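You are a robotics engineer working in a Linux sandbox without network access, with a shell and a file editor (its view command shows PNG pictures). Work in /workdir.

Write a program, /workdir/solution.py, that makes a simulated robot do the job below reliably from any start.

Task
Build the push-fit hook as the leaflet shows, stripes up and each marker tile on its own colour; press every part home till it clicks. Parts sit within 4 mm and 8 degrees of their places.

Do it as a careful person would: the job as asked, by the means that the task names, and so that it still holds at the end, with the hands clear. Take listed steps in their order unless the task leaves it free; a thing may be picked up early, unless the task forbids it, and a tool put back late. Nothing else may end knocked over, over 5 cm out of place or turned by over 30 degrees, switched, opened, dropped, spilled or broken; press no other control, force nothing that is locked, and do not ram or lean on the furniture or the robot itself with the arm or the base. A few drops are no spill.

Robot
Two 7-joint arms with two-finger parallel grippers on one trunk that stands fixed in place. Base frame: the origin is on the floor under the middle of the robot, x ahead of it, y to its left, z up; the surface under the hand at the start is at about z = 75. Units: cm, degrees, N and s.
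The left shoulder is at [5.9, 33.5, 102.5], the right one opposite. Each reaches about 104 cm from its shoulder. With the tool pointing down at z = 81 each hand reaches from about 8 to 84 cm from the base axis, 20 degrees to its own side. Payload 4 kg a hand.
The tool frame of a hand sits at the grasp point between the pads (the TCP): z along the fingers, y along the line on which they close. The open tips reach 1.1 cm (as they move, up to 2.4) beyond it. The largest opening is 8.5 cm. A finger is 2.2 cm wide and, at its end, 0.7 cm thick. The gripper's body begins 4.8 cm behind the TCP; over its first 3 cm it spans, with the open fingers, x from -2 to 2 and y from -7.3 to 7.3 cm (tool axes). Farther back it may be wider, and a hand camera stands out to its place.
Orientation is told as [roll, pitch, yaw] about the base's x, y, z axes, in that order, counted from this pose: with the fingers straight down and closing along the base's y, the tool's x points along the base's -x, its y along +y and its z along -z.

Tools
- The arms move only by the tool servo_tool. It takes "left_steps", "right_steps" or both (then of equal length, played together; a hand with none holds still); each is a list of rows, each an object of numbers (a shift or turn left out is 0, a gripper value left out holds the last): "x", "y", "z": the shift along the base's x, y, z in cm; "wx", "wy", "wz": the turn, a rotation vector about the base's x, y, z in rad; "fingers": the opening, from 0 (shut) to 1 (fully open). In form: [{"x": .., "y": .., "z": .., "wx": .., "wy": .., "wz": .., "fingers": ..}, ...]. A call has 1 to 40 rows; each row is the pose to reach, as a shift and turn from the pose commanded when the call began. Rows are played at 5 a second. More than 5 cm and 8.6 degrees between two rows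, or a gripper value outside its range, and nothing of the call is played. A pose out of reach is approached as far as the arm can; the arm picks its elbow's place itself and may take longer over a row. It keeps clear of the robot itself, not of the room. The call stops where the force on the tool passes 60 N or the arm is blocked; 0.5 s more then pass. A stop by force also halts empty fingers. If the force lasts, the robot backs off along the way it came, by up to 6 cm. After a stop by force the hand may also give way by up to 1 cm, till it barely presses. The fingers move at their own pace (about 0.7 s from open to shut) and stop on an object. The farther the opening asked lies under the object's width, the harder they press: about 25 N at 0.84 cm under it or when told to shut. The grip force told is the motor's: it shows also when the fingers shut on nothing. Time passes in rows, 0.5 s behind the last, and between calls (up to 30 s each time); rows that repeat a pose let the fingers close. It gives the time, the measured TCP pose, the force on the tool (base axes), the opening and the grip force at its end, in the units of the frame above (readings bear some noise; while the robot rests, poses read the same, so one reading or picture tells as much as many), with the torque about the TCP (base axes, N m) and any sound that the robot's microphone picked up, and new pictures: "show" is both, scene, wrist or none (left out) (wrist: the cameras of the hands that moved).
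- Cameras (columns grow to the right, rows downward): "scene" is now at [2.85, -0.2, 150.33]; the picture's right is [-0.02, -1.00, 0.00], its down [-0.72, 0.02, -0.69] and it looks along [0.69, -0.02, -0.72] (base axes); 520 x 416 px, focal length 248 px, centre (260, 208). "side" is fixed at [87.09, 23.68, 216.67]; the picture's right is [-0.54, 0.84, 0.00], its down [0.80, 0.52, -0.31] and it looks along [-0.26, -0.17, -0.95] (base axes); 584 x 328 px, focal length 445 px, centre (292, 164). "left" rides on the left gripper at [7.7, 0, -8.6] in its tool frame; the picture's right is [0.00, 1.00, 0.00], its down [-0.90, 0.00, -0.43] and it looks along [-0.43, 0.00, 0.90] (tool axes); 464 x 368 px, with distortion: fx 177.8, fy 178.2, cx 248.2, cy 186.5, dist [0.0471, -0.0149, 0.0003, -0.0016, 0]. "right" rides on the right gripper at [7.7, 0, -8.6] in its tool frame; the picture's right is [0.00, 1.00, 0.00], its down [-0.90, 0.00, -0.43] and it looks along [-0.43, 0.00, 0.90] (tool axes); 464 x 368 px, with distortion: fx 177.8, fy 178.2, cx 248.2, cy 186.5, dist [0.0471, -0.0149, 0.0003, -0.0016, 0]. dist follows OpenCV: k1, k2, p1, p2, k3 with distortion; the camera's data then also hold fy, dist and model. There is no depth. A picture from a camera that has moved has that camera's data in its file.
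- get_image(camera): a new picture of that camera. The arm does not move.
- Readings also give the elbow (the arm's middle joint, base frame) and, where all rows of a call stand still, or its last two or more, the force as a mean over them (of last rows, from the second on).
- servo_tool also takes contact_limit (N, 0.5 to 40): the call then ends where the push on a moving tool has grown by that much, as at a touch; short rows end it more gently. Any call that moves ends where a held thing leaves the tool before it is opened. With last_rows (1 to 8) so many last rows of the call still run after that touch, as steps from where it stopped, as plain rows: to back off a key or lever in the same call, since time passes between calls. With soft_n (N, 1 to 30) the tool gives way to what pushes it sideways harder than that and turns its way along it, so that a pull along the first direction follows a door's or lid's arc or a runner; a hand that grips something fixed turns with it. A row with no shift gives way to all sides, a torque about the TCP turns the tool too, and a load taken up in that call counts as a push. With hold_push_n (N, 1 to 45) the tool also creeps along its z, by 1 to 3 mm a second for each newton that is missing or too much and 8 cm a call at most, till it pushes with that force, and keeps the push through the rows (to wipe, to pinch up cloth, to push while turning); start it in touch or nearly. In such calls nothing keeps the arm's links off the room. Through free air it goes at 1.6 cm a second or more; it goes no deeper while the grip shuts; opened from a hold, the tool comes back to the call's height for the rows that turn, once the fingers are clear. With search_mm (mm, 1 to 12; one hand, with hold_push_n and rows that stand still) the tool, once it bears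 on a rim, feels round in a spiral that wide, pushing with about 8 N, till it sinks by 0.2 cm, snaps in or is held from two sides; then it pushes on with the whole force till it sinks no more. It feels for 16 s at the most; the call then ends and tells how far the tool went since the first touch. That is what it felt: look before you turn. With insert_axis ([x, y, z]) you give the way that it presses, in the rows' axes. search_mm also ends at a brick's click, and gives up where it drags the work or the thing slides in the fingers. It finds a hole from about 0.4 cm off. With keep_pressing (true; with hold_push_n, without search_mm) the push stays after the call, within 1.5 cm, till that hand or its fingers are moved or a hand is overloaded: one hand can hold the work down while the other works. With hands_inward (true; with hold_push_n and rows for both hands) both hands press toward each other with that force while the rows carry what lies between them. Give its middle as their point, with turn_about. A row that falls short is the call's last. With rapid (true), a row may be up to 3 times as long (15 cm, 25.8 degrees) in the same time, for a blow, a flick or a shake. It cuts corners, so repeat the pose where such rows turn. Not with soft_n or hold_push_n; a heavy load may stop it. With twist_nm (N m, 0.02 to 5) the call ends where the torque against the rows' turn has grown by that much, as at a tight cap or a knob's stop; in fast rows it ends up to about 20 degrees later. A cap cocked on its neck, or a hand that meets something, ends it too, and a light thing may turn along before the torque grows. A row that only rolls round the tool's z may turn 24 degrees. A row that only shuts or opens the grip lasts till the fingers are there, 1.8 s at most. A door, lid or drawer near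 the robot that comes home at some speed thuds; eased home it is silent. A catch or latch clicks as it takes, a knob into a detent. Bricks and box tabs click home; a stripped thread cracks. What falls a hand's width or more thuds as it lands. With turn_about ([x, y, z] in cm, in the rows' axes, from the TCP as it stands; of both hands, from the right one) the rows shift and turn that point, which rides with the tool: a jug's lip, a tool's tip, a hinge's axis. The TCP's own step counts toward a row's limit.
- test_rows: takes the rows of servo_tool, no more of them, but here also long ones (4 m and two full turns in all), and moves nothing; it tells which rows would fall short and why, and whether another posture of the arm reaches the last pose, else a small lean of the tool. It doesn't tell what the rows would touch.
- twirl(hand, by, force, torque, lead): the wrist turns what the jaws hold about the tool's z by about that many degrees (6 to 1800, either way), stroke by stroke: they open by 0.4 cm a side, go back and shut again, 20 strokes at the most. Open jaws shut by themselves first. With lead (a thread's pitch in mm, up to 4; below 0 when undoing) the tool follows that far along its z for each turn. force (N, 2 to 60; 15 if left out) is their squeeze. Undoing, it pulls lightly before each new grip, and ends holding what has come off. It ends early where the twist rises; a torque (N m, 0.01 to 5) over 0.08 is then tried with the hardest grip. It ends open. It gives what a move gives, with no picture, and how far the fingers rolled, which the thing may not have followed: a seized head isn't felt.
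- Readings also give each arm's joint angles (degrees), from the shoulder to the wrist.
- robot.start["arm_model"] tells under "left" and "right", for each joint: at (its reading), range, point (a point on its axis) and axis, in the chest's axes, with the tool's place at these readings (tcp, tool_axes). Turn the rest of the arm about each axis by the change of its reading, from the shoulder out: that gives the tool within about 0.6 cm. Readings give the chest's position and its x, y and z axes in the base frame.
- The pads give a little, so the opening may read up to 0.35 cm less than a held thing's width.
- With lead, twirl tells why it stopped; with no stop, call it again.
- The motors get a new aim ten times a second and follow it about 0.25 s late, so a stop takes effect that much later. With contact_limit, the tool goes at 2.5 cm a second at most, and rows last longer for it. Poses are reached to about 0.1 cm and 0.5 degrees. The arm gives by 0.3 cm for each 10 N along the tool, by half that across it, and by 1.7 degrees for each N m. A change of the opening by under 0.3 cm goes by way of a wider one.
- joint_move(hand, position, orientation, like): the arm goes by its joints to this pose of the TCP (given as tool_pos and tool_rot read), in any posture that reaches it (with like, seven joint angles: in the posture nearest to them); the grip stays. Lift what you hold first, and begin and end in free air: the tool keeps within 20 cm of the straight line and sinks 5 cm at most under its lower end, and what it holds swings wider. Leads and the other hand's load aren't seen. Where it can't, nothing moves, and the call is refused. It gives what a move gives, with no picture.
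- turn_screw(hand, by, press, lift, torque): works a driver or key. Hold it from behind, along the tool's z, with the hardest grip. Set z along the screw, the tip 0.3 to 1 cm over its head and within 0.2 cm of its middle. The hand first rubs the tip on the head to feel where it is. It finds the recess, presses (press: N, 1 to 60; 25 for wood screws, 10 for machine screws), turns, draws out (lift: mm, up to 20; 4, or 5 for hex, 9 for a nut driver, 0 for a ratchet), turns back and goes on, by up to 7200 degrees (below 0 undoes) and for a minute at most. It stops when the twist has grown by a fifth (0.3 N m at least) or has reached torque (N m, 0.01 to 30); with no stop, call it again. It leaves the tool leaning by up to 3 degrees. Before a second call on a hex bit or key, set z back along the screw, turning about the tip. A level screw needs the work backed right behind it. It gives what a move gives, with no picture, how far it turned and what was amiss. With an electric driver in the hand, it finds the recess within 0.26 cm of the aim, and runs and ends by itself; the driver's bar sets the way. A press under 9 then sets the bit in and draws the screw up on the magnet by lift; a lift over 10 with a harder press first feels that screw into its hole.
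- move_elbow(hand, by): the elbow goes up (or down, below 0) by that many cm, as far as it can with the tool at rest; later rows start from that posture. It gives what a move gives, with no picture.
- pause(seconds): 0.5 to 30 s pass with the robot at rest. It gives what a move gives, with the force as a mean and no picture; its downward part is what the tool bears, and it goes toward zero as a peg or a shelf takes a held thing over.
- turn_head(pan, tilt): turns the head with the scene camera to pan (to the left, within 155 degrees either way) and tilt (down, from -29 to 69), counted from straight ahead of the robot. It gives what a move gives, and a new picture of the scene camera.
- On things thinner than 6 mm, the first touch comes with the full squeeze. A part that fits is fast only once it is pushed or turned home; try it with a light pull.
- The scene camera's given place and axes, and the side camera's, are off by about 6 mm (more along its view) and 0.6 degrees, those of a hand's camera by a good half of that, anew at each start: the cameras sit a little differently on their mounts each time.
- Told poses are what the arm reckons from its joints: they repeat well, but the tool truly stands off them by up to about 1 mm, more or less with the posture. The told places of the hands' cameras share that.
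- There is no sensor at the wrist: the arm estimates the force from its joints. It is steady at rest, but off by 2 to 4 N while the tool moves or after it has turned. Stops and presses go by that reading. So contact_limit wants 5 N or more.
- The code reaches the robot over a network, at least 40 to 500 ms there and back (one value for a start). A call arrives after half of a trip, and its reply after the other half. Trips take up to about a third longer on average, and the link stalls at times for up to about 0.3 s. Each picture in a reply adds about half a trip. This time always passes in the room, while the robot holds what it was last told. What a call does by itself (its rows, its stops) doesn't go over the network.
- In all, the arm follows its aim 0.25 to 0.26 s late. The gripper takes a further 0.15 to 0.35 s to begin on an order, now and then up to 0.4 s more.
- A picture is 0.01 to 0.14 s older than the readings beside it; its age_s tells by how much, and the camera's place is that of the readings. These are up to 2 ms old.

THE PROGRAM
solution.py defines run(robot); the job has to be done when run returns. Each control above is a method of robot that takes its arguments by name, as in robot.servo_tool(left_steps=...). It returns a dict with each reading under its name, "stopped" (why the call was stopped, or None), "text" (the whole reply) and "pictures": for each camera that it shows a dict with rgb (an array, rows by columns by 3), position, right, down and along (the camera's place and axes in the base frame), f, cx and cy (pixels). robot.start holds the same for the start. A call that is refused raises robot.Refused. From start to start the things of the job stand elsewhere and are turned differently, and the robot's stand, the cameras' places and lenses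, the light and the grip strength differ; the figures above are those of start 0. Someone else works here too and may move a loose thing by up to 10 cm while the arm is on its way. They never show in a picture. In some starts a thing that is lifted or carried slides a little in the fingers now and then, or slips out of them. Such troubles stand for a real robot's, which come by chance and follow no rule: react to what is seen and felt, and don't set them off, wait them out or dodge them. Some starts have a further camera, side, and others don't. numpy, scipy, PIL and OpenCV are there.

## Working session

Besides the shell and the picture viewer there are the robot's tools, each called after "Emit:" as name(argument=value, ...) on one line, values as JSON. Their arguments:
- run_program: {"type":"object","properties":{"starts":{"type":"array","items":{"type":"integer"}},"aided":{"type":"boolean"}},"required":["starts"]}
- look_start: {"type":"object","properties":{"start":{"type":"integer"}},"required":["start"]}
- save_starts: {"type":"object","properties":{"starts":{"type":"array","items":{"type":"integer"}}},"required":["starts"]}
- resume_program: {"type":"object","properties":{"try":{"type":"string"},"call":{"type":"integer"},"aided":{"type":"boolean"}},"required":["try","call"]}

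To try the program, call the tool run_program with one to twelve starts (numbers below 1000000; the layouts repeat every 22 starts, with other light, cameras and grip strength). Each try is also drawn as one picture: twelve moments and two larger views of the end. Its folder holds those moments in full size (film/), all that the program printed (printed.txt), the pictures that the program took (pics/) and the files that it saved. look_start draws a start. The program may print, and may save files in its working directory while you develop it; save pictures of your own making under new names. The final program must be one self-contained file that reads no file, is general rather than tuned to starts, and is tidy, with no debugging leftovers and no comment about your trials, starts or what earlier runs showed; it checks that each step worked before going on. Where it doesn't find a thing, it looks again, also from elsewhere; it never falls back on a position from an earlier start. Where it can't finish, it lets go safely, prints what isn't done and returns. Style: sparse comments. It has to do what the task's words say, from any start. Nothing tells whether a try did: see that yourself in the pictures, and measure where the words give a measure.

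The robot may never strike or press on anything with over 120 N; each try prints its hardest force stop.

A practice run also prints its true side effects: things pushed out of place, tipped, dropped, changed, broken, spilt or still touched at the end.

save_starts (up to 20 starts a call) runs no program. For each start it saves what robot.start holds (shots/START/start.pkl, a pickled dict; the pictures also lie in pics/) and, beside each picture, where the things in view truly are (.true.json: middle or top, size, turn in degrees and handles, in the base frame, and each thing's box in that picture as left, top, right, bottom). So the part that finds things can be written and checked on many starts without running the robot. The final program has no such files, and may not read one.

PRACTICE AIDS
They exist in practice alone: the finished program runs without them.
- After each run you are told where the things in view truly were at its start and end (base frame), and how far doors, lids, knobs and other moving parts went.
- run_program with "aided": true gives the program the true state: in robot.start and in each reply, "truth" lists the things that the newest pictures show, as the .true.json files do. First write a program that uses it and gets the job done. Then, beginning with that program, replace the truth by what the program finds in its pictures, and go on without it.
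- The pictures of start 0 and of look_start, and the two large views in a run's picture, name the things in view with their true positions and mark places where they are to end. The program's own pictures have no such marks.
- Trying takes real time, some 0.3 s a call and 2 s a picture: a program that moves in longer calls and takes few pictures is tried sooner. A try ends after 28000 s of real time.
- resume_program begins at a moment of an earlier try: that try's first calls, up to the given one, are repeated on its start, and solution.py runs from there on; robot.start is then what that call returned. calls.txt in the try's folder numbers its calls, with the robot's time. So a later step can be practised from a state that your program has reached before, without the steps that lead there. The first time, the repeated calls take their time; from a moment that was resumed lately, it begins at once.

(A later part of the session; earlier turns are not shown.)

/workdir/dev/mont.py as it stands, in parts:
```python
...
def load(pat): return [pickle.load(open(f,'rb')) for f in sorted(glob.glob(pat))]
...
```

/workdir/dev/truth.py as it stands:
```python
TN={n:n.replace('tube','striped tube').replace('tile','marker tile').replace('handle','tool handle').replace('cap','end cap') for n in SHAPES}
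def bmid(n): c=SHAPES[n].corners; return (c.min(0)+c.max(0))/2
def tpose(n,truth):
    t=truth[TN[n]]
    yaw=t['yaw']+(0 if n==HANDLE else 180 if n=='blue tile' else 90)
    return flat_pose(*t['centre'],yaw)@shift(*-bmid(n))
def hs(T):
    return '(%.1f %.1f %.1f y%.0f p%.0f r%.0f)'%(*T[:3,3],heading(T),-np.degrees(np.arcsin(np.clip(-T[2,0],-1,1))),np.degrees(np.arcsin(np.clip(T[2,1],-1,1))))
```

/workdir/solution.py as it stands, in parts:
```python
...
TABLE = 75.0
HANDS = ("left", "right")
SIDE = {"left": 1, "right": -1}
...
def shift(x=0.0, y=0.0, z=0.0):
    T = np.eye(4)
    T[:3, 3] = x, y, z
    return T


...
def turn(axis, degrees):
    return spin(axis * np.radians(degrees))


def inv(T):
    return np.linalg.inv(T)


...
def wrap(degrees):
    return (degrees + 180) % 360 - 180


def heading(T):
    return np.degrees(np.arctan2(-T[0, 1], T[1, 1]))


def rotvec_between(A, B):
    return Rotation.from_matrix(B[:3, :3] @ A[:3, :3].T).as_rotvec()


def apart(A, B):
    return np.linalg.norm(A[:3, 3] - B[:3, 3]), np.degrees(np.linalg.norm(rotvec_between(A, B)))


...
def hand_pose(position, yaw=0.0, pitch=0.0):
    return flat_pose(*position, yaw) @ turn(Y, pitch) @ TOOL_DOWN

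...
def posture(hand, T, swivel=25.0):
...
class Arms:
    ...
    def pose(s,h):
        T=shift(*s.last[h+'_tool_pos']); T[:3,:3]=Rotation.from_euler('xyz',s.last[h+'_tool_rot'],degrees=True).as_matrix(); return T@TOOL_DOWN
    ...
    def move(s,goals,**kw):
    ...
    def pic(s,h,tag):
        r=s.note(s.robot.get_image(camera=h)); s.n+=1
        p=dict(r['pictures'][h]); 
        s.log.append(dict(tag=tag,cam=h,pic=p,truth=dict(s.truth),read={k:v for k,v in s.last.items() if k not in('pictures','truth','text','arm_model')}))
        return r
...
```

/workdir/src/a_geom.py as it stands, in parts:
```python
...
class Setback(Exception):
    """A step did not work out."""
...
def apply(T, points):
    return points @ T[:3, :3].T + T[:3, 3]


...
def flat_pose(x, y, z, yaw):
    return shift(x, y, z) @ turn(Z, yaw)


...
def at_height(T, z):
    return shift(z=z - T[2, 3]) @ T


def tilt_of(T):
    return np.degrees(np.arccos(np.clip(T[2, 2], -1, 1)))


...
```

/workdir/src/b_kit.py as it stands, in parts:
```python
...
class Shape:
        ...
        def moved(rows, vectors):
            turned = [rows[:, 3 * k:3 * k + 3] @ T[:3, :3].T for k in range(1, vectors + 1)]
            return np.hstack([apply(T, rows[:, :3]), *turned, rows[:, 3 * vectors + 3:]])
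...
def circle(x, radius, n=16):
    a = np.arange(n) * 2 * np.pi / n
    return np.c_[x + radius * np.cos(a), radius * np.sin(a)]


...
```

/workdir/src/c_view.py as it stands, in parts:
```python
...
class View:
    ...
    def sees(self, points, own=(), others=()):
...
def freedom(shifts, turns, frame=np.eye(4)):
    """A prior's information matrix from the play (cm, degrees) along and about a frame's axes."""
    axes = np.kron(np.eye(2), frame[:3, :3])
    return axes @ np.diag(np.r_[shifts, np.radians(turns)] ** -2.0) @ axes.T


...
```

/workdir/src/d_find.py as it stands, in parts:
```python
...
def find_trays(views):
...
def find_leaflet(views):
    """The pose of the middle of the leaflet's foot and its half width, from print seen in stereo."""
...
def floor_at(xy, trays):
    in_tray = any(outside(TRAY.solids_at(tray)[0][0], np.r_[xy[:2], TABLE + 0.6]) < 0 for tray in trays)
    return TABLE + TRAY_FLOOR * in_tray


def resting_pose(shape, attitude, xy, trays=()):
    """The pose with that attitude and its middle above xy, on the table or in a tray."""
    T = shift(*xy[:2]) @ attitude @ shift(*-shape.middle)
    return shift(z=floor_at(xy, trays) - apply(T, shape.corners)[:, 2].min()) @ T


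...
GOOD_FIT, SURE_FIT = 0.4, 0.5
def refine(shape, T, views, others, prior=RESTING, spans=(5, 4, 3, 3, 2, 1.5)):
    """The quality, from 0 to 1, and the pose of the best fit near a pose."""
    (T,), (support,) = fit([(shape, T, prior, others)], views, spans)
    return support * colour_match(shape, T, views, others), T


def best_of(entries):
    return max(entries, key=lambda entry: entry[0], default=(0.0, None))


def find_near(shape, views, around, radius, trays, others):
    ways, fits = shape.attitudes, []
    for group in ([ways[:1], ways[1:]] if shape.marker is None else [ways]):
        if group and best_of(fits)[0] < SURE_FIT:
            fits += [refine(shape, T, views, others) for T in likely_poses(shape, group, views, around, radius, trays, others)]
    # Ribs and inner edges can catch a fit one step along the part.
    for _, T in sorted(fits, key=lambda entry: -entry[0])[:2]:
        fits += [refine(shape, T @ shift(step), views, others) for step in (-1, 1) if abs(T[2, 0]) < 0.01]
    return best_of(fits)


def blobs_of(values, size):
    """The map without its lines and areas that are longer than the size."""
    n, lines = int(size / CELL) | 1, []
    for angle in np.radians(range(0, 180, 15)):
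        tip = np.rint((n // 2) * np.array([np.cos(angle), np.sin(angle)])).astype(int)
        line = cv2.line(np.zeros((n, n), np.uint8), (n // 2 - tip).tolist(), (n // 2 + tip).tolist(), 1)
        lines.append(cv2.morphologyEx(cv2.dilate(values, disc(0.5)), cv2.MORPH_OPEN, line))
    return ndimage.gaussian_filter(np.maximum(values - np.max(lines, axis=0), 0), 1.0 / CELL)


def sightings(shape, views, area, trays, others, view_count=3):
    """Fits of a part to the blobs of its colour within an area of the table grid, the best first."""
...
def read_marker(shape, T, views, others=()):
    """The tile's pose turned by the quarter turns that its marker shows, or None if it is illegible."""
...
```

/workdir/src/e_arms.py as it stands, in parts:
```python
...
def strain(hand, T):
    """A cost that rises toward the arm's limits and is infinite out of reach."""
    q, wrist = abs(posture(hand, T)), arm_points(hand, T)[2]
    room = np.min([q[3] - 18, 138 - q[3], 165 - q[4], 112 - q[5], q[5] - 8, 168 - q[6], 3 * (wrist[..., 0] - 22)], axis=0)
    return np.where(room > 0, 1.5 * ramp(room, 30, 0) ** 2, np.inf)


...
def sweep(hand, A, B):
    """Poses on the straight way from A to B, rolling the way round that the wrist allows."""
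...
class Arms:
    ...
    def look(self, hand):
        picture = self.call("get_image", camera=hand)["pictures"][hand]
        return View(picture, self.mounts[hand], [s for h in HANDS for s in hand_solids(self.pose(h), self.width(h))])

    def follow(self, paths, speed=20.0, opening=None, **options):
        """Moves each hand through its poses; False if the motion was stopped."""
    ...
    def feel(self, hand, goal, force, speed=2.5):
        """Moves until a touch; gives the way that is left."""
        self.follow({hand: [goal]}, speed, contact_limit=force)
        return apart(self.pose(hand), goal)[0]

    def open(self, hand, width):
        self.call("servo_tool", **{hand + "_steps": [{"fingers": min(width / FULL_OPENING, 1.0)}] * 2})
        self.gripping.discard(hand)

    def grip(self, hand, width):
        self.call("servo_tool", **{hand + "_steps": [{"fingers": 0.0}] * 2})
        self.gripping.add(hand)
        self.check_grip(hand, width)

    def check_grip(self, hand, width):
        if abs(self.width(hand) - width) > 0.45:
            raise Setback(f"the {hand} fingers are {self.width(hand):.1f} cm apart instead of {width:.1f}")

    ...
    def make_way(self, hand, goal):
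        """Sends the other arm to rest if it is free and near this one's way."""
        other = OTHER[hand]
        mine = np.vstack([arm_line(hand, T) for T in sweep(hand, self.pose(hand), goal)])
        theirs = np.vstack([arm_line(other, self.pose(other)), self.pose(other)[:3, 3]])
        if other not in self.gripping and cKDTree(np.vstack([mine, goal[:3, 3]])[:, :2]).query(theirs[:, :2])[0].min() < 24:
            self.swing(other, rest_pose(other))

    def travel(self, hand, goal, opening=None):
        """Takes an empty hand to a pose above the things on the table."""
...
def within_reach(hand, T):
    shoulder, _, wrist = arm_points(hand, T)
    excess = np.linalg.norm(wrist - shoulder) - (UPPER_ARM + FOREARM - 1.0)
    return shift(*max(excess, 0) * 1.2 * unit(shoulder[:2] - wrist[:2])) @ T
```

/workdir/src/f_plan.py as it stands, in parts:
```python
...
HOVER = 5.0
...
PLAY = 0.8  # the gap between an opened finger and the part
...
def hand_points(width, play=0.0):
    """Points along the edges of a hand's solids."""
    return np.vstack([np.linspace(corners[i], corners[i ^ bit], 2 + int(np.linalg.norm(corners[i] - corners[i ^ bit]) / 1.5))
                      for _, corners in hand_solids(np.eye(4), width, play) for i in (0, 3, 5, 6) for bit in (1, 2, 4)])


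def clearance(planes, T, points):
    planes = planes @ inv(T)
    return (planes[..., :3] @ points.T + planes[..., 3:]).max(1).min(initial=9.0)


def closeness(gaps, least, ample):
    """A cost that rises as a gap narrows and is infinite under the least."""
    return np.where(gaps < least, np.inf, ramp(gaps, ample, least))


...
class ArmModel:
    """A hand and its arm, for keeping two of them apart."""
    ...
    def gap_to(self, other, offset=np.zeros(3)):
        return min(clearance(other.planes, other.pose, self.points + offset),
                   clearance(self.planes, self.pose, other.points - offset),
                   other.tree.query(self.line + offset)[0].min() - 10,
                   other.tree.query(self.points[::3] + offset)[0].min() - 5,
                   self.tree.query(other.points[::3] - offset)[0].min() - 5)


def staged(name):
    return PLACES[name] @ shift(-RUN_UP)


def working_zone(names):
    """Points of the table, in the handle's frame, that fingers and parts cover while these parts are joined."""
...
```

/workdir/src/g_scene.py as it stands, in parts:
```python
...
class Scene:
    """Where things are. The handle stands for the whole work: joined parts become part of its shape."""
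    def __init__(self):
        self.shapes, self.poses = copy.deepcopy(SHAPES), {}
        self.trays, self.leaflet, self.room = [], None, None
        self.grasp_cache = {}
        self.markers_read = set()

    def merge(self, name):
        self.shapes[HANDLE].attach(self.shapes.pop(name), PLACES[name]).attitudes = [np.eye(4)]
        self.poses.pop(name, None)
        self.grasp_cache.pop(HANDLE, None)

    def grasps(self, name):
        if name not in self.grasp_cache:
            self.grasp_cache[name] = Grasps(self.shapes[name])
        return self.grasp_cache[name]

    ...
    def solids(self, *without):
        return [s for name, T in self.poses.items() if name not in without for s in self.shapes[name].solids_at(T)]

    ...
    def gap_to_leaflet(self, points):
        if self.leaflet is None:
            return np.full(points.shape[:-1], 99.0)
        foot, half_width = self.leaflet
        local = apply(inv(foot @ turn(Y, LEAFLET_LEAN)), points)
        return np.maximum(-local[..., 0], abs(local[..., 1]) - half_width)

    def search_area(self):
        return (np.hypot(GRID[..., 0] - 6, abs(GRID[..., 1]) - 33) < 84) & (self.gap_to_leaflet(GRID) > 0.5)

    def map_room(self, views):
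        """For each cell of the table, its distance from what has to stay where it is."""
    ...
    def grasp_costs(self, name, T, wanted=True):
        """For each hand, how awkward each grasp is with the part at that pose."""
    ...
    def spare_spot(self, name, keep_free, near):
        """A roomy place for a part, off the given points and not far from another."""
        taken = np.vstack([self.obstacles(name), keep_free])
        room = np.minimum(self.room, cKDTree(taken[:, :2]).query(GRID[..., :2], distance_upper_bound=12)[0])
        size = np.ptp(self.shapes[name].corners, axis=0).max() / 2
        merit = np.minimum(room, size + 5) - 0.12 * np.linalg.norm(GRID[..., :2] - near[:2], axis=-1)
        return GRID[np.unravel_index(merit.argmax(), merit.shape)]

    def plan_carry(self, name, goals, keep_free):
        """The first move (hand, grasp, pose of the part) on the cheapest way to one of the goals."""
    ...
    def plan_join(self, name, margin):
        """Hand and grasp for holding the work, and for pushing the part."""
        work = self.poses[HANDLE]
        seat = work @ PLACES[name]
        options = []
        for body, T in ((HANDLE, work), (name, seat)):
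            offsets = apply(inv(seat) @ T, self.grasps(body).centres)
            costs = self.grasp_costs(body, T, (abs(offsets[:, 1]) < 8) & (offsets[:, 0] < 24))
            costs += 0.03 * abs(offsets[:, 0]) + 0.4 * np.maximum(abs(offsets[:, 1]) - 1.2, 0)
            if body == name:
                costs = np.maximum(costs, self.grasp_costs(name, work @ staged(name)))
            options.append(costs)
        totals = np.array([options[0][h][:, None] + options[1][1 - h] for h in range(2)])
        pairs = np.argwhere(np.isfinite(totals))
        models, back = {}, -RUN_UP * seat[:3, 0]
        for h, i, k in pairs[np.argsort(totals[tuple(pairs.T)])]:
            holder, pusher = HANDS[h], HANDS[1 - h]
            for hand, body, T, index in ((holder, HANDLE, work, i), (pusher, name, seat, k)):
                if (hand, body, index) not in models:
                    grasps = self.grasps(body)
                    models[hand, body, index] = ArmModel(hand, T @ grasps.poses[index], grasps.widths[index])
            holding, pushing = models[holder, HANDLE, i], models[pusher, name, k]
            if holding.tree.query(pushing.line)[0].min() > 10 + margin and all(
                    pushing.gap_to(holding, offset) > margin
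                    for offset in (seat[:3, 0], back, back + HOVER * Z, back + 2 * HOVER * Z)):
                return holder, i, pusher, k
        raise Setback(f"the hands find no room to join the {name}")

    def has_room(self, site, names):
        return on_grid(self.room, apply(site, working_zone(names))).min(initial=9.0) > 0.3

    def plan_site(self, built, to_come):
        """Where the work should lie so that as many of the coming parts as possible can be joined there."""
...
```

```bash
cd /workdir && cat > dev/t8.py <<'E'
from util import *
S=Scene(); names=list(SHAPES); site=flat_pose(65,17,76.4,95); S.poses={HANDLE:site}
for n in names[1:8]: S.merge(n)
n='yellow tube'; seat=site@PLACES[n]; G,g=S.grasps(HANDLE),S.grasps(n)
off=apply(inv(PLACES[n]),G.centres)
c=S.grasp_costs(HANDLE,site,abs(off[:,1])<10)[1]; d=S.grasp_costs(n,seat)[0]
def best(c,G,T):
    o={}
    for i in np.argsort(c)[::-1]:
        if np.isfinite(c[i]): o[tuple(G.centres[i].round(1)),tuple(G.poses[i][:3,:3].round(1).ravel())]=i
    return list(o.values())
A={i:ArmModel('right',site@G.poses[i],G.widths[i]) for i in best(c,G,site)}; B={k:ArmModel('left',seat@g.poses[k],2.8) for k in best(d,g,seat)}
print(len(A),len(B)); print([hs(b.pose) for b in B.values()][:12])
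R=sorted([(-B[k].gap_to(A[i]),i,k) for i in A for k in B])
for x,i,k in R[:300:20]: print(round(-x,1),off[i],hs(A[i].pose),hs(B[k].pose),round(c[i],1),round(d[k],1),[round(B[k].gap_to(A[i],o),1) for o in (seat[:3,0],-RUN_UP*seat[:3,0]+5*Z,-RUN_UP*seat[:3,0]+10*Z)])
E
python dev/t8.py
```

```text
80 18
['(50.8 -12.7 77.8 y-85 p-45 r0)', '(50.8 -12.7 77.8 y95 p45 r0)', '(50.7 -11.0 77.8 y-85 p-45 r0)', '(50.7 -11.0 77.8 y95 p45 r0)', '(50.9 -12.9 78.3 y95 p30 r0)', '(50.9 -12.9 78.3 y-85 p-30 r0)', '(51.0 -14.0 77.7 y-85 p-0 r0)', '(50.9 -13.5 78.5 y-85 p-15 r0)', '(50.9 -13.5 78.5 y95 p15 r0)', '(50.7 -11.4 78.1 y95 p30 r0)', '(50.7 -11.4 78.1 y-85 p-30 r0)', '(51.0 -14.0 77.7 y95 p0 r0)']
3.1 [3.6  9.67 0.  ] (61.4 -18.0 78.0 y5 p15 r0) (50.7 -11.0 77.8 y-85 p-45 r0) 1.1 3.5 [np.float64(2.8), np.float64(4.6), np.float64(5.1)]
2.3 [3.6  9.67 0.  ] (61.4 -18.0 78.0 y-175 p-15 r-0) (50.9 -12.9 78.3 y95 p30 r0) 0.4 4.0 [np.float64(2.3), np.float64(3.8), np.float64(3.9)]
2.0 [3.6 6.3 0. ] (58.6 -18.3 78.1 y-175 p-30 r-0) (50.7 -11.0 77.8 y95 p45 r0) 2.5 3.0 [np.float64(1.7), np.float64(3.5), np.float64(4.4)]
1.8 [3.6 8.6 0. ] (60.4 -18.1 78.0 y5 p15 r0) (50.8 -12.7 77.8 y95 p45 r0) 1.0 4.0 [np.float64(1.7), np.float64(3.0), np.float64(3.9)]
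1.5 [3.6 8.6 0. ] (59.5 -18.2 78.0 y5 p-15 r0) (50.7 -11.0 77.8 y-85 p-45 r0) 0.4 3.5 [np.float64(0.9), np.float64(1.9), np.float64(1.4)]
1.4 [3.6  5.15 0.  ] (57.5 -18.4 78.1 y5 p30 r0) (50.7 -11.4 78.1 y-85 p-30 r0) 2.4 2.0 [np.float64(0.6), np.float64(2.8), np.float64(3.8)]
1.4 [3.6 4.  0. ] (56.3 -18.5 78.1 y5 p30 r0) (50.7 -11.0 77.8 y95 p45 r0) 2.3 3.0 [np.float64(1.0), np.float64(2.2), np.float64(3.5)]
1.3 [3.6 6.3 0. ] (58.6 -18.3 78.1 y-175 p-30 r-0) (50.9 -12.9 78.3 y-85 p-30 r0) 2.5 4.0 [np.float64(1.1), np.float64(3.2), np.float64(3.9)]
1.2 [3.6 8.6 0. ] (59.0 -18.3 78.1 y-175 p30 r0) (50.7 -11.0 77.8 y-85 p-45 r0) 1.6 3.5 [np.float64(0.6), np.float64(1.2), np.float64(1.2)]
1.1 [3.6 6.3 0. ] (56.7 -18.5 78.1 y-175 p30 r0) (50.7 -11.0 77.8 y95 p45 r0) 1.7 3.0 [np.float64(0.9), np.float64(1.2), np.float64(1.1)]
0.9 [3.6 8.6 0. ] (58.6 -18.3 77.8 y5 p-45 r0) (50.7 -11.0 77.8 y-85 p-45 r0) 3.3 3.5 [np.float64(0.3), np.float64(1.3), np.float64(1.6)]
0.9 [3.6  5.15 0.  ] (56.9 -18.4 78.0 y5 p15 r0) (50.8 -12.7 77.8 y-85 p-45 r0) 0.9 4.5 [np.float64(0.2), np.float64(1.5), np.float64(2.1)]
0.7 [3.6  5.15 0.  ] (55.2 -18.6 77.8 y-175 p45 r0) (50.7 -11.4 78.1 y-85 p-30 r0) 3.3 2.0 [np.float64(0.1), np.float64(1.3), np.float64(1.5)]
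0.7 [3.6 2.8 0. ] (54.6 -18.6 78.0 y-175 p-15 r-0) (50.7 -11.4 78.1 y95 p30 r0) 0.7 2.0 [np.float64(-0.2), np.float64(1.5), np.float64(1.2)]
0.6 [3.6 4.  0. ] (56.3 -18.5 78.1 y-175 p-30 r-0) (50.8 -12.7 77.8 y-85 p-45 r0) 2.1 4.5 [np.float64(-0.0), np.float64(1.6), np.float64(3.0)]
```

```bash
cd /workdir && sed -i 's/(abs(offsets\[:, 1\]) < 8)/(abs(offsets[:, 1]) < 12)/' src/g_scene.py && python - <<'E'
s=open('src/d_find.py').read()
a=s.index("    # Ribs and inner edges"); b=s.index("def blobs_of")
s=s[:a]+'''    # Ribs and inner edges can catch a fit one step along the part, and a part may lean on something.
    for _, T in sorted(fits, key=lambda entry: -entry[0])[:3]:
        fits += [refine(shape, T @ shift(step), views, others) for step in (-1, 1) if abs(T[2, 0]) < 0.01]
        if len(views) > 1 and len(ways) > 1:
            quality, leaning = refine(shape, T, views, others, LOOSE, np.geomspace(8, 1.5, 12))
            if apart(T, leaning)[1] > 5:
                fits.append((quality - 0.03, leaning))
    return best_of(fits)


'''+s[b:]
open('src/d_find.py','w').write(s)
E
cat > src/h_look.py <<'E'

# ---------------------------------------------------------------- looking

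SURVEY = [(48, 24, 0, -12), (48, 12, 0, -12), (52, 14, 90, 0), (52, 42, 90, 0)]  # x, y, yaw, pitch of the left hand
WIDER_SURVEY = [(56, 60, 110, 0), (36, 56, 130, 0), (38, 30, 160, 0), (52, 14, 160, 0)]
CLOSE_SPANS = (8, 6, 4, 3, 2, 2, 1.5)


def nearest_views(views, point, count=3):
    seeing = [view for view in views if view.sees(point[None])[0]]
    return sorted(seeing, key=lambda view: np.linalg.norm(view.pose[:3, 3] - point))[:count]


class Eyes:
    """Keeps the scene up to date with the hands' cameras."""

    def __init__(self, arms, scene):
        self.arms, self.scene = arms, scene
        self.calibrated = False

    def tour(self, stations):
        views = []
        for station in stations:
            self.arms.follow({hand: sweep(hand, self.arms.pose(hand), T)[1:] for hand, T in station.items()}, opening=FULL_OPENING)
            views += [self.arms.look(hand) for hand in station]
        return views

    def survey(self, wide=False):
        scene = self.scene
        stations = [{hand: hand_pose((x, y * SIDE[hand], TABLE + 27), yaw * SIDE[hand], pitch) for hand in HANDS}
                    for x, y, yaw, pitch in SURVEY + WIDER_SURVEY * wide]
        for hand in sorted(HANDS, key=lambda hand: self.arms.pose(hand)[1, 3] * -SIDE[hand]):
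            self.arms.travel(hand, stations[0][hand])
        views, first = self.tour(stations), not self.calibrated
        scene.leaflet = find_leaflet(views) or scene.leaflet
        closer = self.calibrate(views) if first else []
        trays = [refine(TRAY, T, views + closer, scene.solids())[1] for T in find_trays(views + closer)]
        scene.trays = [T if abs(heading(T)) < 90 else T @ turn(Z, 180) for T in trays]
        self.find_all(views + closer, SURE_FIT if first else 1.0)
        scene.map_room(views)

    def calibrate(self, overview):
        """Corrects each camera's mount from three looks at the coloured parts in the tray on its side."""
        scene, trays = self.scene, sorted(find_trays(overview), key=lambda T: -T[1, 3])
        if len(trays) < 2:
            raise Setback("the trays were not found")
        views = self.tour([{hand: within_reach(hand, shift(*tray[:2, 3], TABLE + z) @ turn(Y, -8) @ hand_pose((0, 0, 0), yaw * SIDE[hand], pitch))
                            for hand, tray in zip(HANDS, trays)} for yaw, z, pitch in ((90, 17, 0), (180, 13, 15), (35, 12, -10))])
        for name, shape in scene.shapes.items():
            if shape.colour in HUES and shape.marker is None:
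                upright = copy.copy(shape)
                upright.attitudes = shape.attitudes[:1]
                quality, T = best_of(sightings(upright, views[:2], scene.search_area(), trays, scene.solids(name), 1))
                if quality > 0.7 * GOOD_FIT:
                    scene.poses[name] = T
        for hand, tray in zip(HANDS, trays):
            names = [name for name, T in scene.poses.items() if apart(T, tray)[0] < 22]
            bodies = [(scene.shapes[name], scene.poses[name], RESTING, scene.solids(name)) for name in names]
            own = [view for view in overview + views if view.mount is self.arms.mounts[hand]]
            poses, support = fit(bodies, own, np.geomspace(12, 1.5, 24), calibrate=True)
            note("calibrated", hand, support, self.arms.mounts[hand][:3, 3])  # dev
            if (support > 0.5).sum() < 2:
                self.arms.mounts[hand][:] = np.eye(4)
                raise Setback(f"the {hand} camera could not be calibrated")
            scene.poses.update(zip(names, poses))
        self.calibrated = True
        return views

    def find_all(self, views, trusted):
        """Refits the known parts and seeks the others; a find of less than the trusted quality gets a closer look."""
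        scene = self.scene
        for name in list(scene.poses):
            near = nearest_views(views, scene.middle(name))
            quality, T = refine(scene.shapes[name], scene.poses.pop(name), near, scene.solids())
            if quality > SURE_FIT:
                scene.poses[name] = T
        for name in sorted(scene.shapes, key=lambda name: scene.shapes[name].colour not in HUES):
            if name not in scene.poses:
                shape = scene.shapes[name]
                for quality, T in sightings(shape, views, scene.search_area(), scene.trays, scene.solids())[:3]:
                    note("sighting", name, quality, T, check=(name, T))  # dev
                    if quality > trusted:
                        scene.poses[name] = T
                    if quality > trusted or self.inspect(name, apply(T, shape.middle)):
                        break

    def inspect(self, name, around):
        """Finds a part near a point from three close looks."""
        scene, shape, options = self.scene, self.scene.shapes[name], []
        for hand, yaw, pitch in itertools.product(HANDS, range(0, 360, 30), (0, 15, 30)):
            middle = flat_pose(*around[:2], max(TABLE + 11, 2 * around[2] - TABLE + 4), yaw)
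            poses = np.array([middle @ hand_pose((x, y, 0), 0, pitch) for x, y in ((0, -5), (0, 5), (9 - pitch / 3, 0))])
            gap = min(scene.gap_to_leaflet(apply(T, OPEN_HAND)).min() for T in poses)
            detour = abs(posture(hand, poses[0]) - self.arms.state[hand + "_joint angles"]).max()
            options.append((strain(hand, poses).max() + closeness(gap, 2, 6) + pitch / 20 + detour / 200, hand, poses))
        cost, hand, poses = min(options, key=lambda option: option[0])
        if not np.isfinite(cost):
            return False
        self.arms.travel(hand, poses[0], FULL_OPENING)
        views = [self.arms.look(hand)] + self.tour([{hand: T} for T in poses[1:]])
        quality, T = find_near(shape, views, around, 2.7, scene.trays, scene.solids(name))
        note("inspected", name, quality, T, check=(name, T))  # dev
        if quality < GOOD_FIT:
            return False
        turned = None if shape.marker is None else read_marker(shape, T, views, scene.solids(name))
        scene.poses[name], scene.marker_read[name] = T if turned is None else turned, turned is not None
        return True

    def track(self, name, views, hidden=()):
        """Refits a resting part to close pictures; True if it has hardly moved."""
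        scene, before = self.scene, self.scene.poses[name]
        quality, T = refine(scene.shapes[name], before, views, scene.solids(name) + list(hidden), RESTING, CLOSE_SPANS)
        note("tracked", name, quality, np.array(apart(before, T)), check=(name, T))  # dev
        if quality < GOOD_FIT:
            raise Setback(f"the {name} is not where it was")
        scene.poses[name] = T
        distance, angle = apart(before, T)
        return distance < 0.6 and angle < 6

    def in_hand(self, hand, name, held, view):
        """The pose of a carried part in the hand's frame, allowing for a slide between the pads."""
        shape, at = self.scene.shapes[name], self.arms.pose(hand)
        prior, fits = freedom((0.5, 0.3, 0.5), (0.3, 15, 0.3), at), []
        for x, z, angle in itertools.product((0, -0.7, 0.7), (0, 0.8), (0, -20, 20)):
            if best_of(fits)[0] < SURE_FIT:
                seed = at @ shift(x, 0, z + 1.5) @ turn(Y, angle) @ shift(z=-1.5) @ held
                fits.append(refine(shape, seed, [view], (), prior, CLOSE_SPANS))
        quality, T = best_of(fits)
        note("in hand", name, quality, len(fits), (inv(at) @ T)[:3, 3] - held[:3, 3], np.degrees(rotvec_between(held, inv(at) @ T)), check=(name, T))  # dev
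        return inv(at) @ T if quality > 0.8 * GOOD_FIT else held
E
cat > src/i_job.py <<'E'

# ---------------------------------------------------------------- the job

ATTEMPTS = 8


class Job:
    def __init__(self, robot):
        self.arms, self.scene = Arms(robot), Scene()
        self.eyes = Eyes(self.arms, self.scene)
        self.built, self.to_come = [HANDLE], list(SHAPES)[1:]
        self.site = None
        self.load = {}  # for a carrying hand, the corners of its load in the hand's frame

    def build(self):
        setbacks, surveyed = 0, False
        while self.to_come:
            name = self.to_come[0]
            try:
                if not surveyed:
                    self.eyes.survey(wide=setbacks > 1)
                    surveyed = True
                self.add(name, setbacks)
                setbacks = 0
            except Setback as setback:
                print(f"{name}: {setback}")
                note("SETBACK", name, str(setback))  # dev
                setbacks, surveyed = setbacks + 1, False
                if setbacks == ATTEMPTS:
                    raise
                self.let_go()
                self.scene.poses.pop(name, None)

    def add(self, name, setbacks):
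        scene = self.scene
        note("=====", name)  # dev
        for needed in (HANDLE, name):
            if needed not in scene.poses:
                raise Setback(f"the {needed} was not found")
        self.lay_out_work(name, setbacks)
        if name in TILES:
            self.read_tile(name)
            self.bring(name, [scene.poses[HANDLE] @ PLACES[name]], self.press_tile)
        else:
            goal = scene.poses[HANDLE] @ staged(name)
            distance, angle = apart(scene.poses[name], goal)
            if distance > 0.6 or angle > 6:
                self.bring(name, [goal], self.set_down)
            self.join(name, 1.7 + 0.2 * min(setbacks, 4))

    def lay_out_work(self, name, setbacks):
        """Sees that the work lies where the part can be joined, with no loose part in the way."""
        scene, work = self.scene, self.scene.poses[HANDLE]
        in_place = self.site is not None and apart(work, self.site)[0] < 3 and apart(work, self.site)[1] < 8
        if in_place and scene.has_room(work, [name]):
            self.clear(apply(work, working_zone(self.built + [name])), name)
            return
        self.site = scene.plan_site(self.built, self.to_come)
        note("site", self.site)  # dev
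        self.clear(self.zone, None)
        self.bring(HANDLE, [self.site], self.set_down)

    @property
    def zone(self):
        return apply(self.site, working_zone(SHAPES))

    def clear(self, zone, spared):
        scene = self.scene
        for name in [name for name in scene.poses if name not in (HANDLE, spared)]:
            corners = apply(scene.poses[name], scene.shapes[name].corners)
            if floor_at(scene.middle(name), scene.trays) == TABLE and cKDTree(zone[:, :2]).query(corners[:, :2])[0].min() < 1.5:
                self.examine(name)
                self.stand_aside(name)

    def stand_aside(self, name):
        spot = self.scene.spare_spot(name, self.zone, self.scene.middle(name))
        self.bring(name, [resting_pose(SHAPES[name], turn(Z, yaw), spot) for yaw in range(0, 360, 30)], self.set_down)

    def examine(self, name):
        if not self.eyes.inspect(name, self.scene.middle(name)):
            raise Setback(f"the {name} is not where it was")

    def read_tile(self, name):
        for _ in range(3):
            self.examine(name)
            if self.scene.marker_read[name]:
                return
            self.stand_aside(name)
        raise Setback(f"the marker of the {name} cannot be read")

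    def bring(self, name, goals, finish):
        """Takes a part to one of the goals, if need be by way of the table to turn it or change hands."""
        for _ in range(6):
            hand, grasp, target = self.scene.plan_carry(name, goals, self.zone)
            note("carry", name, hand, self.scene.poses[name] @ self.scene.grasps(name).poses[grasp], target @ self.scene.grasps(name).poses[grasp])  # dev
            if self.reach_for(hand, name, grasp):
                self.arms.make_way(hand, target @ self.scene.grasps(name).poses[grasp])
                held = self.carry(hand, name, self.take(hand, name, grasp), target)
                if any(target is goal for goal in goals):
                    finish(hand, name, held, target)
                    return
                self.set_down(hand, name, held, target)
                self.examine(name)
        raise Setback(f"the {name} does not get to its place")

    def reach_for(self, hand, name, grasp):
        """Hovers over a part and looks; gives the picture if the part lies as expected."""
        grasps = self.scene.grasps(name)
        self.arms.travel(hand, shift(z=HOVER) @ self.scene.poses[name] @ grasps.poses[grasp], grasps.widths[grasp] + 2 * PLAY)
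        view = self.arms.look(hand)
        return view if self.eyes.track(name, [view]) else None

    def take(self, hand, name, grasp):
        """Goes down and grips; gives the part's pose in the hand's frame."""
        arms, grasps = self.arms, self.scene.grasps(name)
        goal = self.scene.poses[name] @ grasps.poses[grasp]
        arms.follow({hand: [shift(z=HOVER - 1.5) @ goal, goal]}, contact_limit=8)
        if apart(arms.pose(hand), goal)[0] > 0.3:
            raise Setback(f"the {hand} hand met something on its way down to the {name}")
        note("at grasp", (inv(goal) @ arms.pose(hand))[:3, 3], apart(arms.pose(hand), goal)[1])  # dev
        arms.grip(hand, grasps.widths[grasp])
        return inv(grasps.poses[grasp])

    def carry(self, hand, name, held, target):
        """Lifts a part clear of what lies on its way and stops over the target; gives its pose in the hand."""
        arms, scene, width = self.arms, self.scene, self.arms.width(hand)
        self.load[hand] = apply(held, scene.shapes[name].corners)
        path, body = sweep(hand, arms.pose(hand), target @ inv(held)), np.vstack([self.load[hand], hand_points(width)[::3]])
        swept, obstacles = np.vstack([apply(T, body)[:, :2] for T in path]), scene.obstacles(name)
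        level = obstacles[cKDTree(swept).query(obstacles[:, :2])[0] < 3, 2].max(initial=TABLE + 1) + 1.3
        path = [shift(z=max(level - apply(T, body)[:, 2].min(), 1.5)) @ T for T in path]
        arms.move(hand, path[0], speed=8)
        arms.check_grip(hand, width)
        arms.move(hand, *path[1:])
        arms.check_grip(hand, width)
        return self.eyes.in_hand(hand, name, held, arms.look(hand))

    def set_down(self, hand, name, held, target):
        arms, goal, width = self.arms, target @ inv(held), self.arms.width(hand)
        arms.move(hand, at_height(goal, arms.pose(hand)[2, 3]))
        left = arms.feel(hand, shift(z=-0.1) @ goal, 7)
        note("set down", left)  # dev
        arms.check_grip(hand, width)
        self.scene.poses[name] = target
        self.release([hand])
        if left > 0.7:
            raise Setback(f"the {name} met something on its way down")

    def release(self, hands):
        arms = self.arms
        for hand in hands:
            arms.open(hand, arms.width(hand) + 2 * PLAY)
            self.load.pop(hand, None)
        arms.follow({hand: [shift(z=HOVER) @ arms.pose(hand)] for hand in hands}, speed=10)

    def let_go(self):
        """Puts down what is carried, opens the hands and raises them."""
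        arms = self.arms
        for hand, corners in self.load.items():
            if arms.width(hand) > 0.5:
                here = arms.pose(hand)
                arms.feel(hand, shift(z=TABLE - apply(here, corners)[:, 2].min()) @ here, 7)
        if arms.gripping:
            self.release(sorted(arms.gripping))
        lift = TRANSIT - min(arms.pose(hand)[2, 3] for hand in HANDS)
        if lift > 1:
            arms.follow({hand: [shift(z=lift) @ arms.pose(hand)] for hand in HANDS if arms.pose(hand)[2, 3] < TRANSIT - 1})

    def joined(self, name):
        self.scene.merge(name)
        self.built.append(self.to_come.pop(0))

    def join(self, name, margin):
        arms, scene = self.arms, self.scene
        holder, hold, pusher, push = scene.plan_join(name, margin)
        note("join", holder, scene.poses[HANDLE] @ scene.grasps(HANDLE).poses[hold], scene.poses[name] @ scene.grasps(name).poses[push])  # dev
        self.reach_for(holder, HANDLE, hold)
        self.take(holder, HANDLE, hold)
        arms.travel(pusher, shift(z=HOVER) @ scene.poses[name] @ scene.grasps(name).poses[push], scene.grasps(name).widths[push] + 2 * PLAY)
        above = arms.look(pusher)
        self.eyes.track(name, [above])
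        self.eyes.track(HANDLE, [above])
        held = self.take(pusher, name, push)
        at = arms.pose(pusher)
        quality, T = refine(SHAPES[name], at_height(at @ held, TABLE + HALF), [arms.look(pusher)], scene.solids(name), freedom((1, 1, 0.002), (0.02, 0.02, 0.15)))
        note("gripped", quality, (inv(at @ held) @ T)[:3, 3], heading(inv(at @ held) @ T), check=(name, T))  # dev
        held = inv(at) @ (T if quality > GOOD_FIT else at_height(at @ held, TABLE + HALF))
        seat = scene.poses[HANDLE] @ PLACES[name]
        seat_in_holder = inv(arms.pose(holder)) @ seat

        def gap():
            return -(inv(arms.pose(holder) @ seat_in_holder) @ arms.pose(pusher) @ held)[0, 3]

        def advance(distance, **options):
            arms.follow({pusher: [shift(*distance * seat[:3, 0]) @ arms.pose(pusher)]}, 2.5, **options)
            note("advance", distance, gap(), arms.clicked, np.array(arms.state[pusher + "_wrist_force"]), np.array(arms.state[holder + "_wrist_force"]))  # dev

        arms.clicked = False
        for sideways, up in ((0, 0), (0.15, 0), (-0.15, 0), (0, 0.12), (0.3, 0), (-0.3, 0)):
            arms.move(pusher, seat @ shift(-PLUG - 0.35, sideways, up) @ inv(held), speed=3)
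            advance(PLUG - 0.3, contact_limit=9)
            if gap() < PLUG - 0.7:
                break
            advance(-1.0)
        else:
            raise Setback("the plug does not enter the socket")
        for stroke in (1.6, 0.7, 0.7, 0.7):
            if not arms.clicked:
                advance(stroke, contact_limit=20)
        advance(-1.5)
        if not arms.clicked or gap() > 0.6:
            raise Setback("the joint did not click home")
        self.joined(name)
        self.release([pusher, holder])

    def press_tile(self, hand, name, held, target):
        arms, scene = self.arms, self.scene
        arms.move(hand, shift(z=PEG + 3.5) @ target @ inv(held))
        view = arms.look(hand)
        scene.poses[name] = arms.pose(hand) @ held
        self.eyes.track(HANDLE, [view])
        held = self.eyes.in_hand(hand, name, held, view)
        goal = scene.poses[HANDLE] @ PLACES[name] @ inv(held)
        arms.clicked = False
        for x, y in [(0, 0), *circle(0, 0.12, 6), *circle(0, 0.24, 10)]:
            arms.move(hand, shift(x, y, PEG + 0.35) @ goal, speed=6)
            arms.feel(hand, shift(x, y, PEG - 0.5) @ goal, 6, 1.0)
            note("peg", (arms.pose(hand) - goal)[:3, 3], arms.clicked, np.array(arms.state[hand + "_wrist_force"]))  # dev
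            if arms.pose(hand)[2, 3] - goal[2, 3] < PEG - 0.35:
                break
        else:
            raise Setback("the peg does not enter its hole")
        for stroke in (1.0, 0.3, 0.3):
            if not arms.clicked:
                arms.feel(hand, shift(z=-stroke) @ arms.pose(hand), 15, 1.5)
                note("press", (arms.pose(hand) - goal)[:3, 3], arms.clicked, np.array(arms.state[hand + "_wrist_force"]))  # dev
        if not arms.clicked:
            raise Setback("the tile did not click home")
        self.joined(name)
        self.release([hand])


def run(robot):
    robot = Spy(robot)  # dev
    job = Job(robot)
    robot.job = job  # dev
    try:
        job.build()
    except Setback:
        print("Not fitted:", ", ".join(job.to_come))
    job.let_go()
    robot.finish()  # dev
E
sed -i 's/self.markers_read = set()/self.marker_read = {}/' src/g_scene.py
python - <<'E'
s=open('/workdir/src/f_plan.py').read()
s=s.replace("def clearance(","OPEN_HAND = hand_points(FULL_OPENING)\n\n\ndef clearance(")
open('/workdir/src/f_plan.py','w').write(s)
E
cat > dev/spy.py <<'E'

import pickle,time
np.set_printoptions(suppress=True,precision=2,linewidth=200)
SPY=None
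def note(*a,check=None):
    s=SPY
    if s is None: return
    o=[hs(x) if isinstance(x,np.ndarray) and x.shape==(4,4) else '%.2f'%x if isinstance(x,(float,np.floating)) else str(x) for x in a]
    if check and check[1] is not None and TN[check[0]] in s.truth:
        n,T=check; t=s.truth[TN[n]]
        o.append('ERR %s y%.1f t%.0f/%s'%(apply(T,bmid(n))-t['centre'],wrap(heading(T)-heading(tpose(n,s.truth))),tilt_of(T),t.get('tilt')))
    if check: s.fits.append((s.n,a[0],check))
    print('[%d %.0fs]'%(s.n,s.clock),*o,file=s.out)
class Spy:
    def __init__(s,robot):
        global SPY; SPY=s
        s.r=robot; s.start=robot.start; s.Refused=robot.Refused; s.n=0; s.clock=0; s.truth={}; s.pics={}; s.fits=[]
        s.out=open('out.txt','w',buffering=1); s.raw=open('raw.txt','w',buffering=1); s.t0=time.process_time(); s.w0=time.time()
    def __getattr__(s,tool):
        def f(**k):
            s.n+=1
            try: r=getattr(s.r,tool)(**k)
            except s.Refused as e:
                note('REFUSED',tool,str(e)[:200]); raise
            s.clock=r.get('clock',s.clock)
            if r.get('pictures'):
                for t in r.get('truth') or []: s.truth[t['name']]=t
            print(s.n,tool,{a:((len(b),{c:round(d,2) for c,d in b[-1].items()}) if 'steps' in a else np.round(b,1).tolist() if isinstance(b,list) else b) for a,b in k.items()},'=>',r['text'].replace('\n',' | ')[:1200] if tool!='get_image' else '',file=s.raw)
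            if r['stopped'] or r.get('heard'): note('  *',tool,r['stopped'],r.get('heard'))
            if tool=='get_image':
                j=s.job; s.pics[s.n]=dict(cam=k['camera'],pic={a:b for a,b in r['pictures'][k['camera']].items() if a!='rgb'},read={a:b for a,b in j.arms.state.items() if 'tool' in a or 'width' in a or 'joint' in a},truth=dict(s.truth),poses=dict(j.scene.poses),built=list(j.built),png=cv2.imencode('.png',np.asarray(r['pictures'][k['camera']]['rgb']))[1])
                if len(s.pics)%10==0: s.dump()
            return r
        return f
    def dump(s):
        j=s.job; pickle.dump(dict(pics=s.pics,fits=s.fits,mounts=j.arms.mounts,trays=j.scene.trays,leaflet=j.scene.leaflet,room=j.scene.room,site=j.site),open('log.pkl','wb'))
    def finish(s):
        s.dump(); print('calls',s.n,'clock %.0f cpu %.0f wall %.0f'%(s.clock,time.process_time()-s.t0,time.time()-s.w0))
E
cat > dev/build.py <<'E'
import glob,sys,re
src='\n'.join(open(f).read() for f in sorted(glob.glob('/workdir/src/*.py')))
if sys.argv[1]=='final': src=''.join(l for l in src.splitlines(True) if not l.rstrip().endswith('# dev'))
else:
    src+=open('/workdir/dev/truth.py').read()+open('/workdir/dev/spy.py').read()+'\n'+'\n'.join(sys.argv[2:])+'\n'
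open('/workdir/solution.py','w').write(src); compile(src,'s','exec'); print(len(src.splitlines()),'lines')
E
echo "def note(*a,**k): pass" >> dev/util.py
python dev/build.py dev ATTEMPTS=2; export OMP_NUM_THREADS=1; python dev/t7.py 1 3 | tail -13 | cut -c1-150 & python dev/t7.py 1 14 | tail -6 > tmp/o1.txt; wait; cat tmp/o1.txt
```

```text
1594 lines
  orange tube l (58.2 32.6 78.4 y-19 p-15 r0) w2.8  | hold l (39.6 11.9 77.7 y120 p-0 r0) push (48.5 -3.4 78.0 y120 p-15 r0) w2.8 0.2 0.8s
  red tee     r (61.8 -35.4 78.1 y180 p0 r0) w2.8  | hold l (40.9 9.7 77.7 y120 p-0 r0) push (50.5 -7.0 77.7 y120 p-0 r0) w2.8 0.1 0.6s
  purple tube l (58.4 25.8 78.1 y-19 p0 r0) w2.8  | hold l (42.7 6.5 77.7 y120 p-0 r0) push (52.3 -10.1 77.7 y120 p-0 r0) w2.8 0.2 0.7s
  green elbow r (61.2 -45.8 78.1 y90 p-0 r0) w2.8  | hold l (47.0 -0.9 77.7 y120 p-0 r0) push (55.5 -17.9 77.4 y120 p-0 r0) w5.0 0.1 0.4s
  teal tube   l (60.3 18.4 78.1 y161 p-0 r-0) w2.8  | hold l (51.5 -8.6 78.0 y120 p15 r0) push (48.9 -21.2 78.0 y30 p-15 r0) w2.8 0.1 2.0s
  blue tee    r (53.4 -35.4 78.1 y-180 p-0 r0) w2.8  | hold l (54.1 -13.1 78.0 y120 p15 r0) push (45.9 -22.9 78.0 y30 p-15 r0) w2.8 0.1 1.9s
  black elbow r (51.7 -45.8 78.1 y90 p0 r0) w2.8  | hold l (53.9 -18.4 77.7 y-150 p-0 r0) push (40.9 -24.6 77.4 y30 p-0 r0) w5.0 0.1 1.2s
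  yellow tube l (49.2 22.2 78.1 y161 p-0 r-0) w2.8  | hold r (50.6 -20.3 78.0 y-150 p-15 r-0) push (38.3 -19.2 78.0 y120 p15 r0) w2.8 0.1 1.3s
  orange tip  l (50.3 28.6 78.1 y161 p0 r-0) w2.8  | hold r (44.6 -23.7 78.0 y-150 p-15 r-0) push (36.6 -16.2 78.1 y-60 p-30 r0) w2.8 0.1 1.5s
  grey cap    l (50.8 35.2 78.1 y161 p0 r-0) w2.8  | hold r (48.2 -3.0 77.7 y120 p-0 r0) push (38.4 14.1 77.7 y120 p0 r0) w2.8 0.0 0.7s
  blue tile   r (42.8 -55.6 77.9 y72 p-33 r-0) w2.8  0.1 0.0s
  green tile  r (37.3 -5.5 78.1 y-180 p-15 r-0) w2.8  0.1 0.0s
  red tile    r (37.3 -36.5 78.1 y-180 p-15 r-0) w2.8  0.1 0.0s
  yellow tube l (64.7 30.3 78.1 y167 p-0 r0) w2.8  | hold r (61.4 -18.0 78.0 y-175 p-15 r-0) push (50.8 -11.9 78.0 y95 p15 r0) w2.8 0.1 1.5s
  orange tip  l (65.2 36.8 78.1 y168 p0 r-0) w2.8  | hold r (54.6 -18.6 78.0 y-175 p-15 r-0) push (50.5 -8.4 78.1 y-85 p-30 r0) w2.8 0.1 1.7s
  grey cap    l (64.9 43.4 78.1 y167 p0 r-0) w2.8  | hold r (66.8 -3.7 77.7 y95 p-0 r0) push (64.9 18.3 77.7 y-85 p-0 r0) w2.8 0.0 0.4s
  blue tile   r (50.5 -29.0 78.1 y90 p-0 r0) w2.8  0.1 0.0s
  green tile  r (56.2 -34.8 77.8 y-176 p3 r-0) w2.8  0.1 0.0s
  red tile    r (55.4 -42.0 78.1 y-153 p0 r0) w2.8  0.1 0.0s
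```

```bash
cd /workdir && wc -l src/*.py
```

```text
   90 src/a_geom.py
  204 src/b_kit.py
  239 src/c_view.py
  200 src/d_find.py
  174 src/e_arms.py
   81 src/f_plan.py
  168 src/g_scene.py
  130 src/h_look.py
  252 src/i_job.py
 1538 total
```

Emit:
run_program(starts=[0], aided=true)

```text
start 0: the program ran to its end; ended at 1169 s after 583 calls; force stops 0; side effects: none; picture: runs/008_start0/film.png
truly, at the start (base frame, cm): tool handle middle [51.9, -22.0, 76.4], turned -14.0 degrees; orange striped tube middle [67.4, 40.7, 76.8], turned -106.0 degrees; red tee middle [68.2, -30.6, 77.5], turned -92.0 degrees; purple striped tube middle [66.7, 34.3, 76.8], turned -106.0 degrees; green elbow middle [68.0, -42.7, 77.5], turned -92.0 degrees; teal striped tube middle [65.9, 27.8, 76.8], turned -106.0 degrees; blue tee middle [58.8, -30.3, 77.5], turned -92.0 degrees; black elbow middle [58.5, -42.4, 76.8], turned -91.0 degrees; yellow striped tube middle [54.3, 31.1, 76.8], turned -106.0 degrees; orange tip middle [55.6, 37.4, 76.8], turned -106.0 degrees; grey end cap middle [56.2, 43.9, 76.8], turned -106.0 degrees; red marker tile middle [41.4, -22.3, 76.2], turned -109.0 degrees; green marker tile middle [54.8, -10.4, 76.2], turned 72.0 degrees; blue marker tile middle [38.4, -45.9, 76.2], turned -159.0 degrees; tube tray middle [61.3, 35.8, 75.6], turned -106.0 degrees; fittings tray middle [61.1, -37.0, 75.9], turned -92.0 degrees
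truly, at the end (base frame, cm): tool handle middle [58.6, 12.2, 76.4], turned 91.0 degrees; orange striped tube middle [58.8, 3.4, 76.4], turned 1.0 degrees; red tee middle [59.0, -3.7, 77.1], turned 1.0 degrees; purple striped tube middle [59.2, -9.7, 76.4], turned 1.0 degrees; green elbow middle [58.2, -15.7, 77.1], turned 1.0 degrees; teal striped tube middle [54.0, -17.6, 76.4], turned -89.0 degrees; blue tee middle [48.9, -17.8, 77.1], turned -88.0 degrees; black elbow middle [44.4, -16.8, 76.4], turned -88.0 degrees; yellow striped tube middle [42.5, -13.3, 76.4], turned -178.0 degrees; orange tip middle [42.4, -9.8, 76.4], turned -179.0 degrees; grey end cap middle [58.5, 17.1, 76.4], turned -179.0 degrees; red marker tile middle [41.4, -27.9, 76.2], turned -120.0 degrees; green marker tile middle [59.3, -17.5, 79.3], turned 2.0 degrees; blue marker tile middle [49.0, -17.8, 79.2], turned -88.0 degrees; fittings tray middle [61.1, -37.0, 75.9], turned -92.0 degrees; push-fit hook leaflet middle [85.4, -4.6, 88.3], turned -88.0 degrees
truly, parts that move: table scale tare button slides from 0 (shut) to 2 (open) mm: -0 at the start, -0 to -0 on the way, -0 at the end
red tee: the right fingers are 0.0 cm apart instead of 2.8
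green tile: the tile did not click home
green tile: no hand can move the green tile from where it lies
Not fitted: green tile, red tile
calls 583 clock 1169 cpu 59 wall 1489
```

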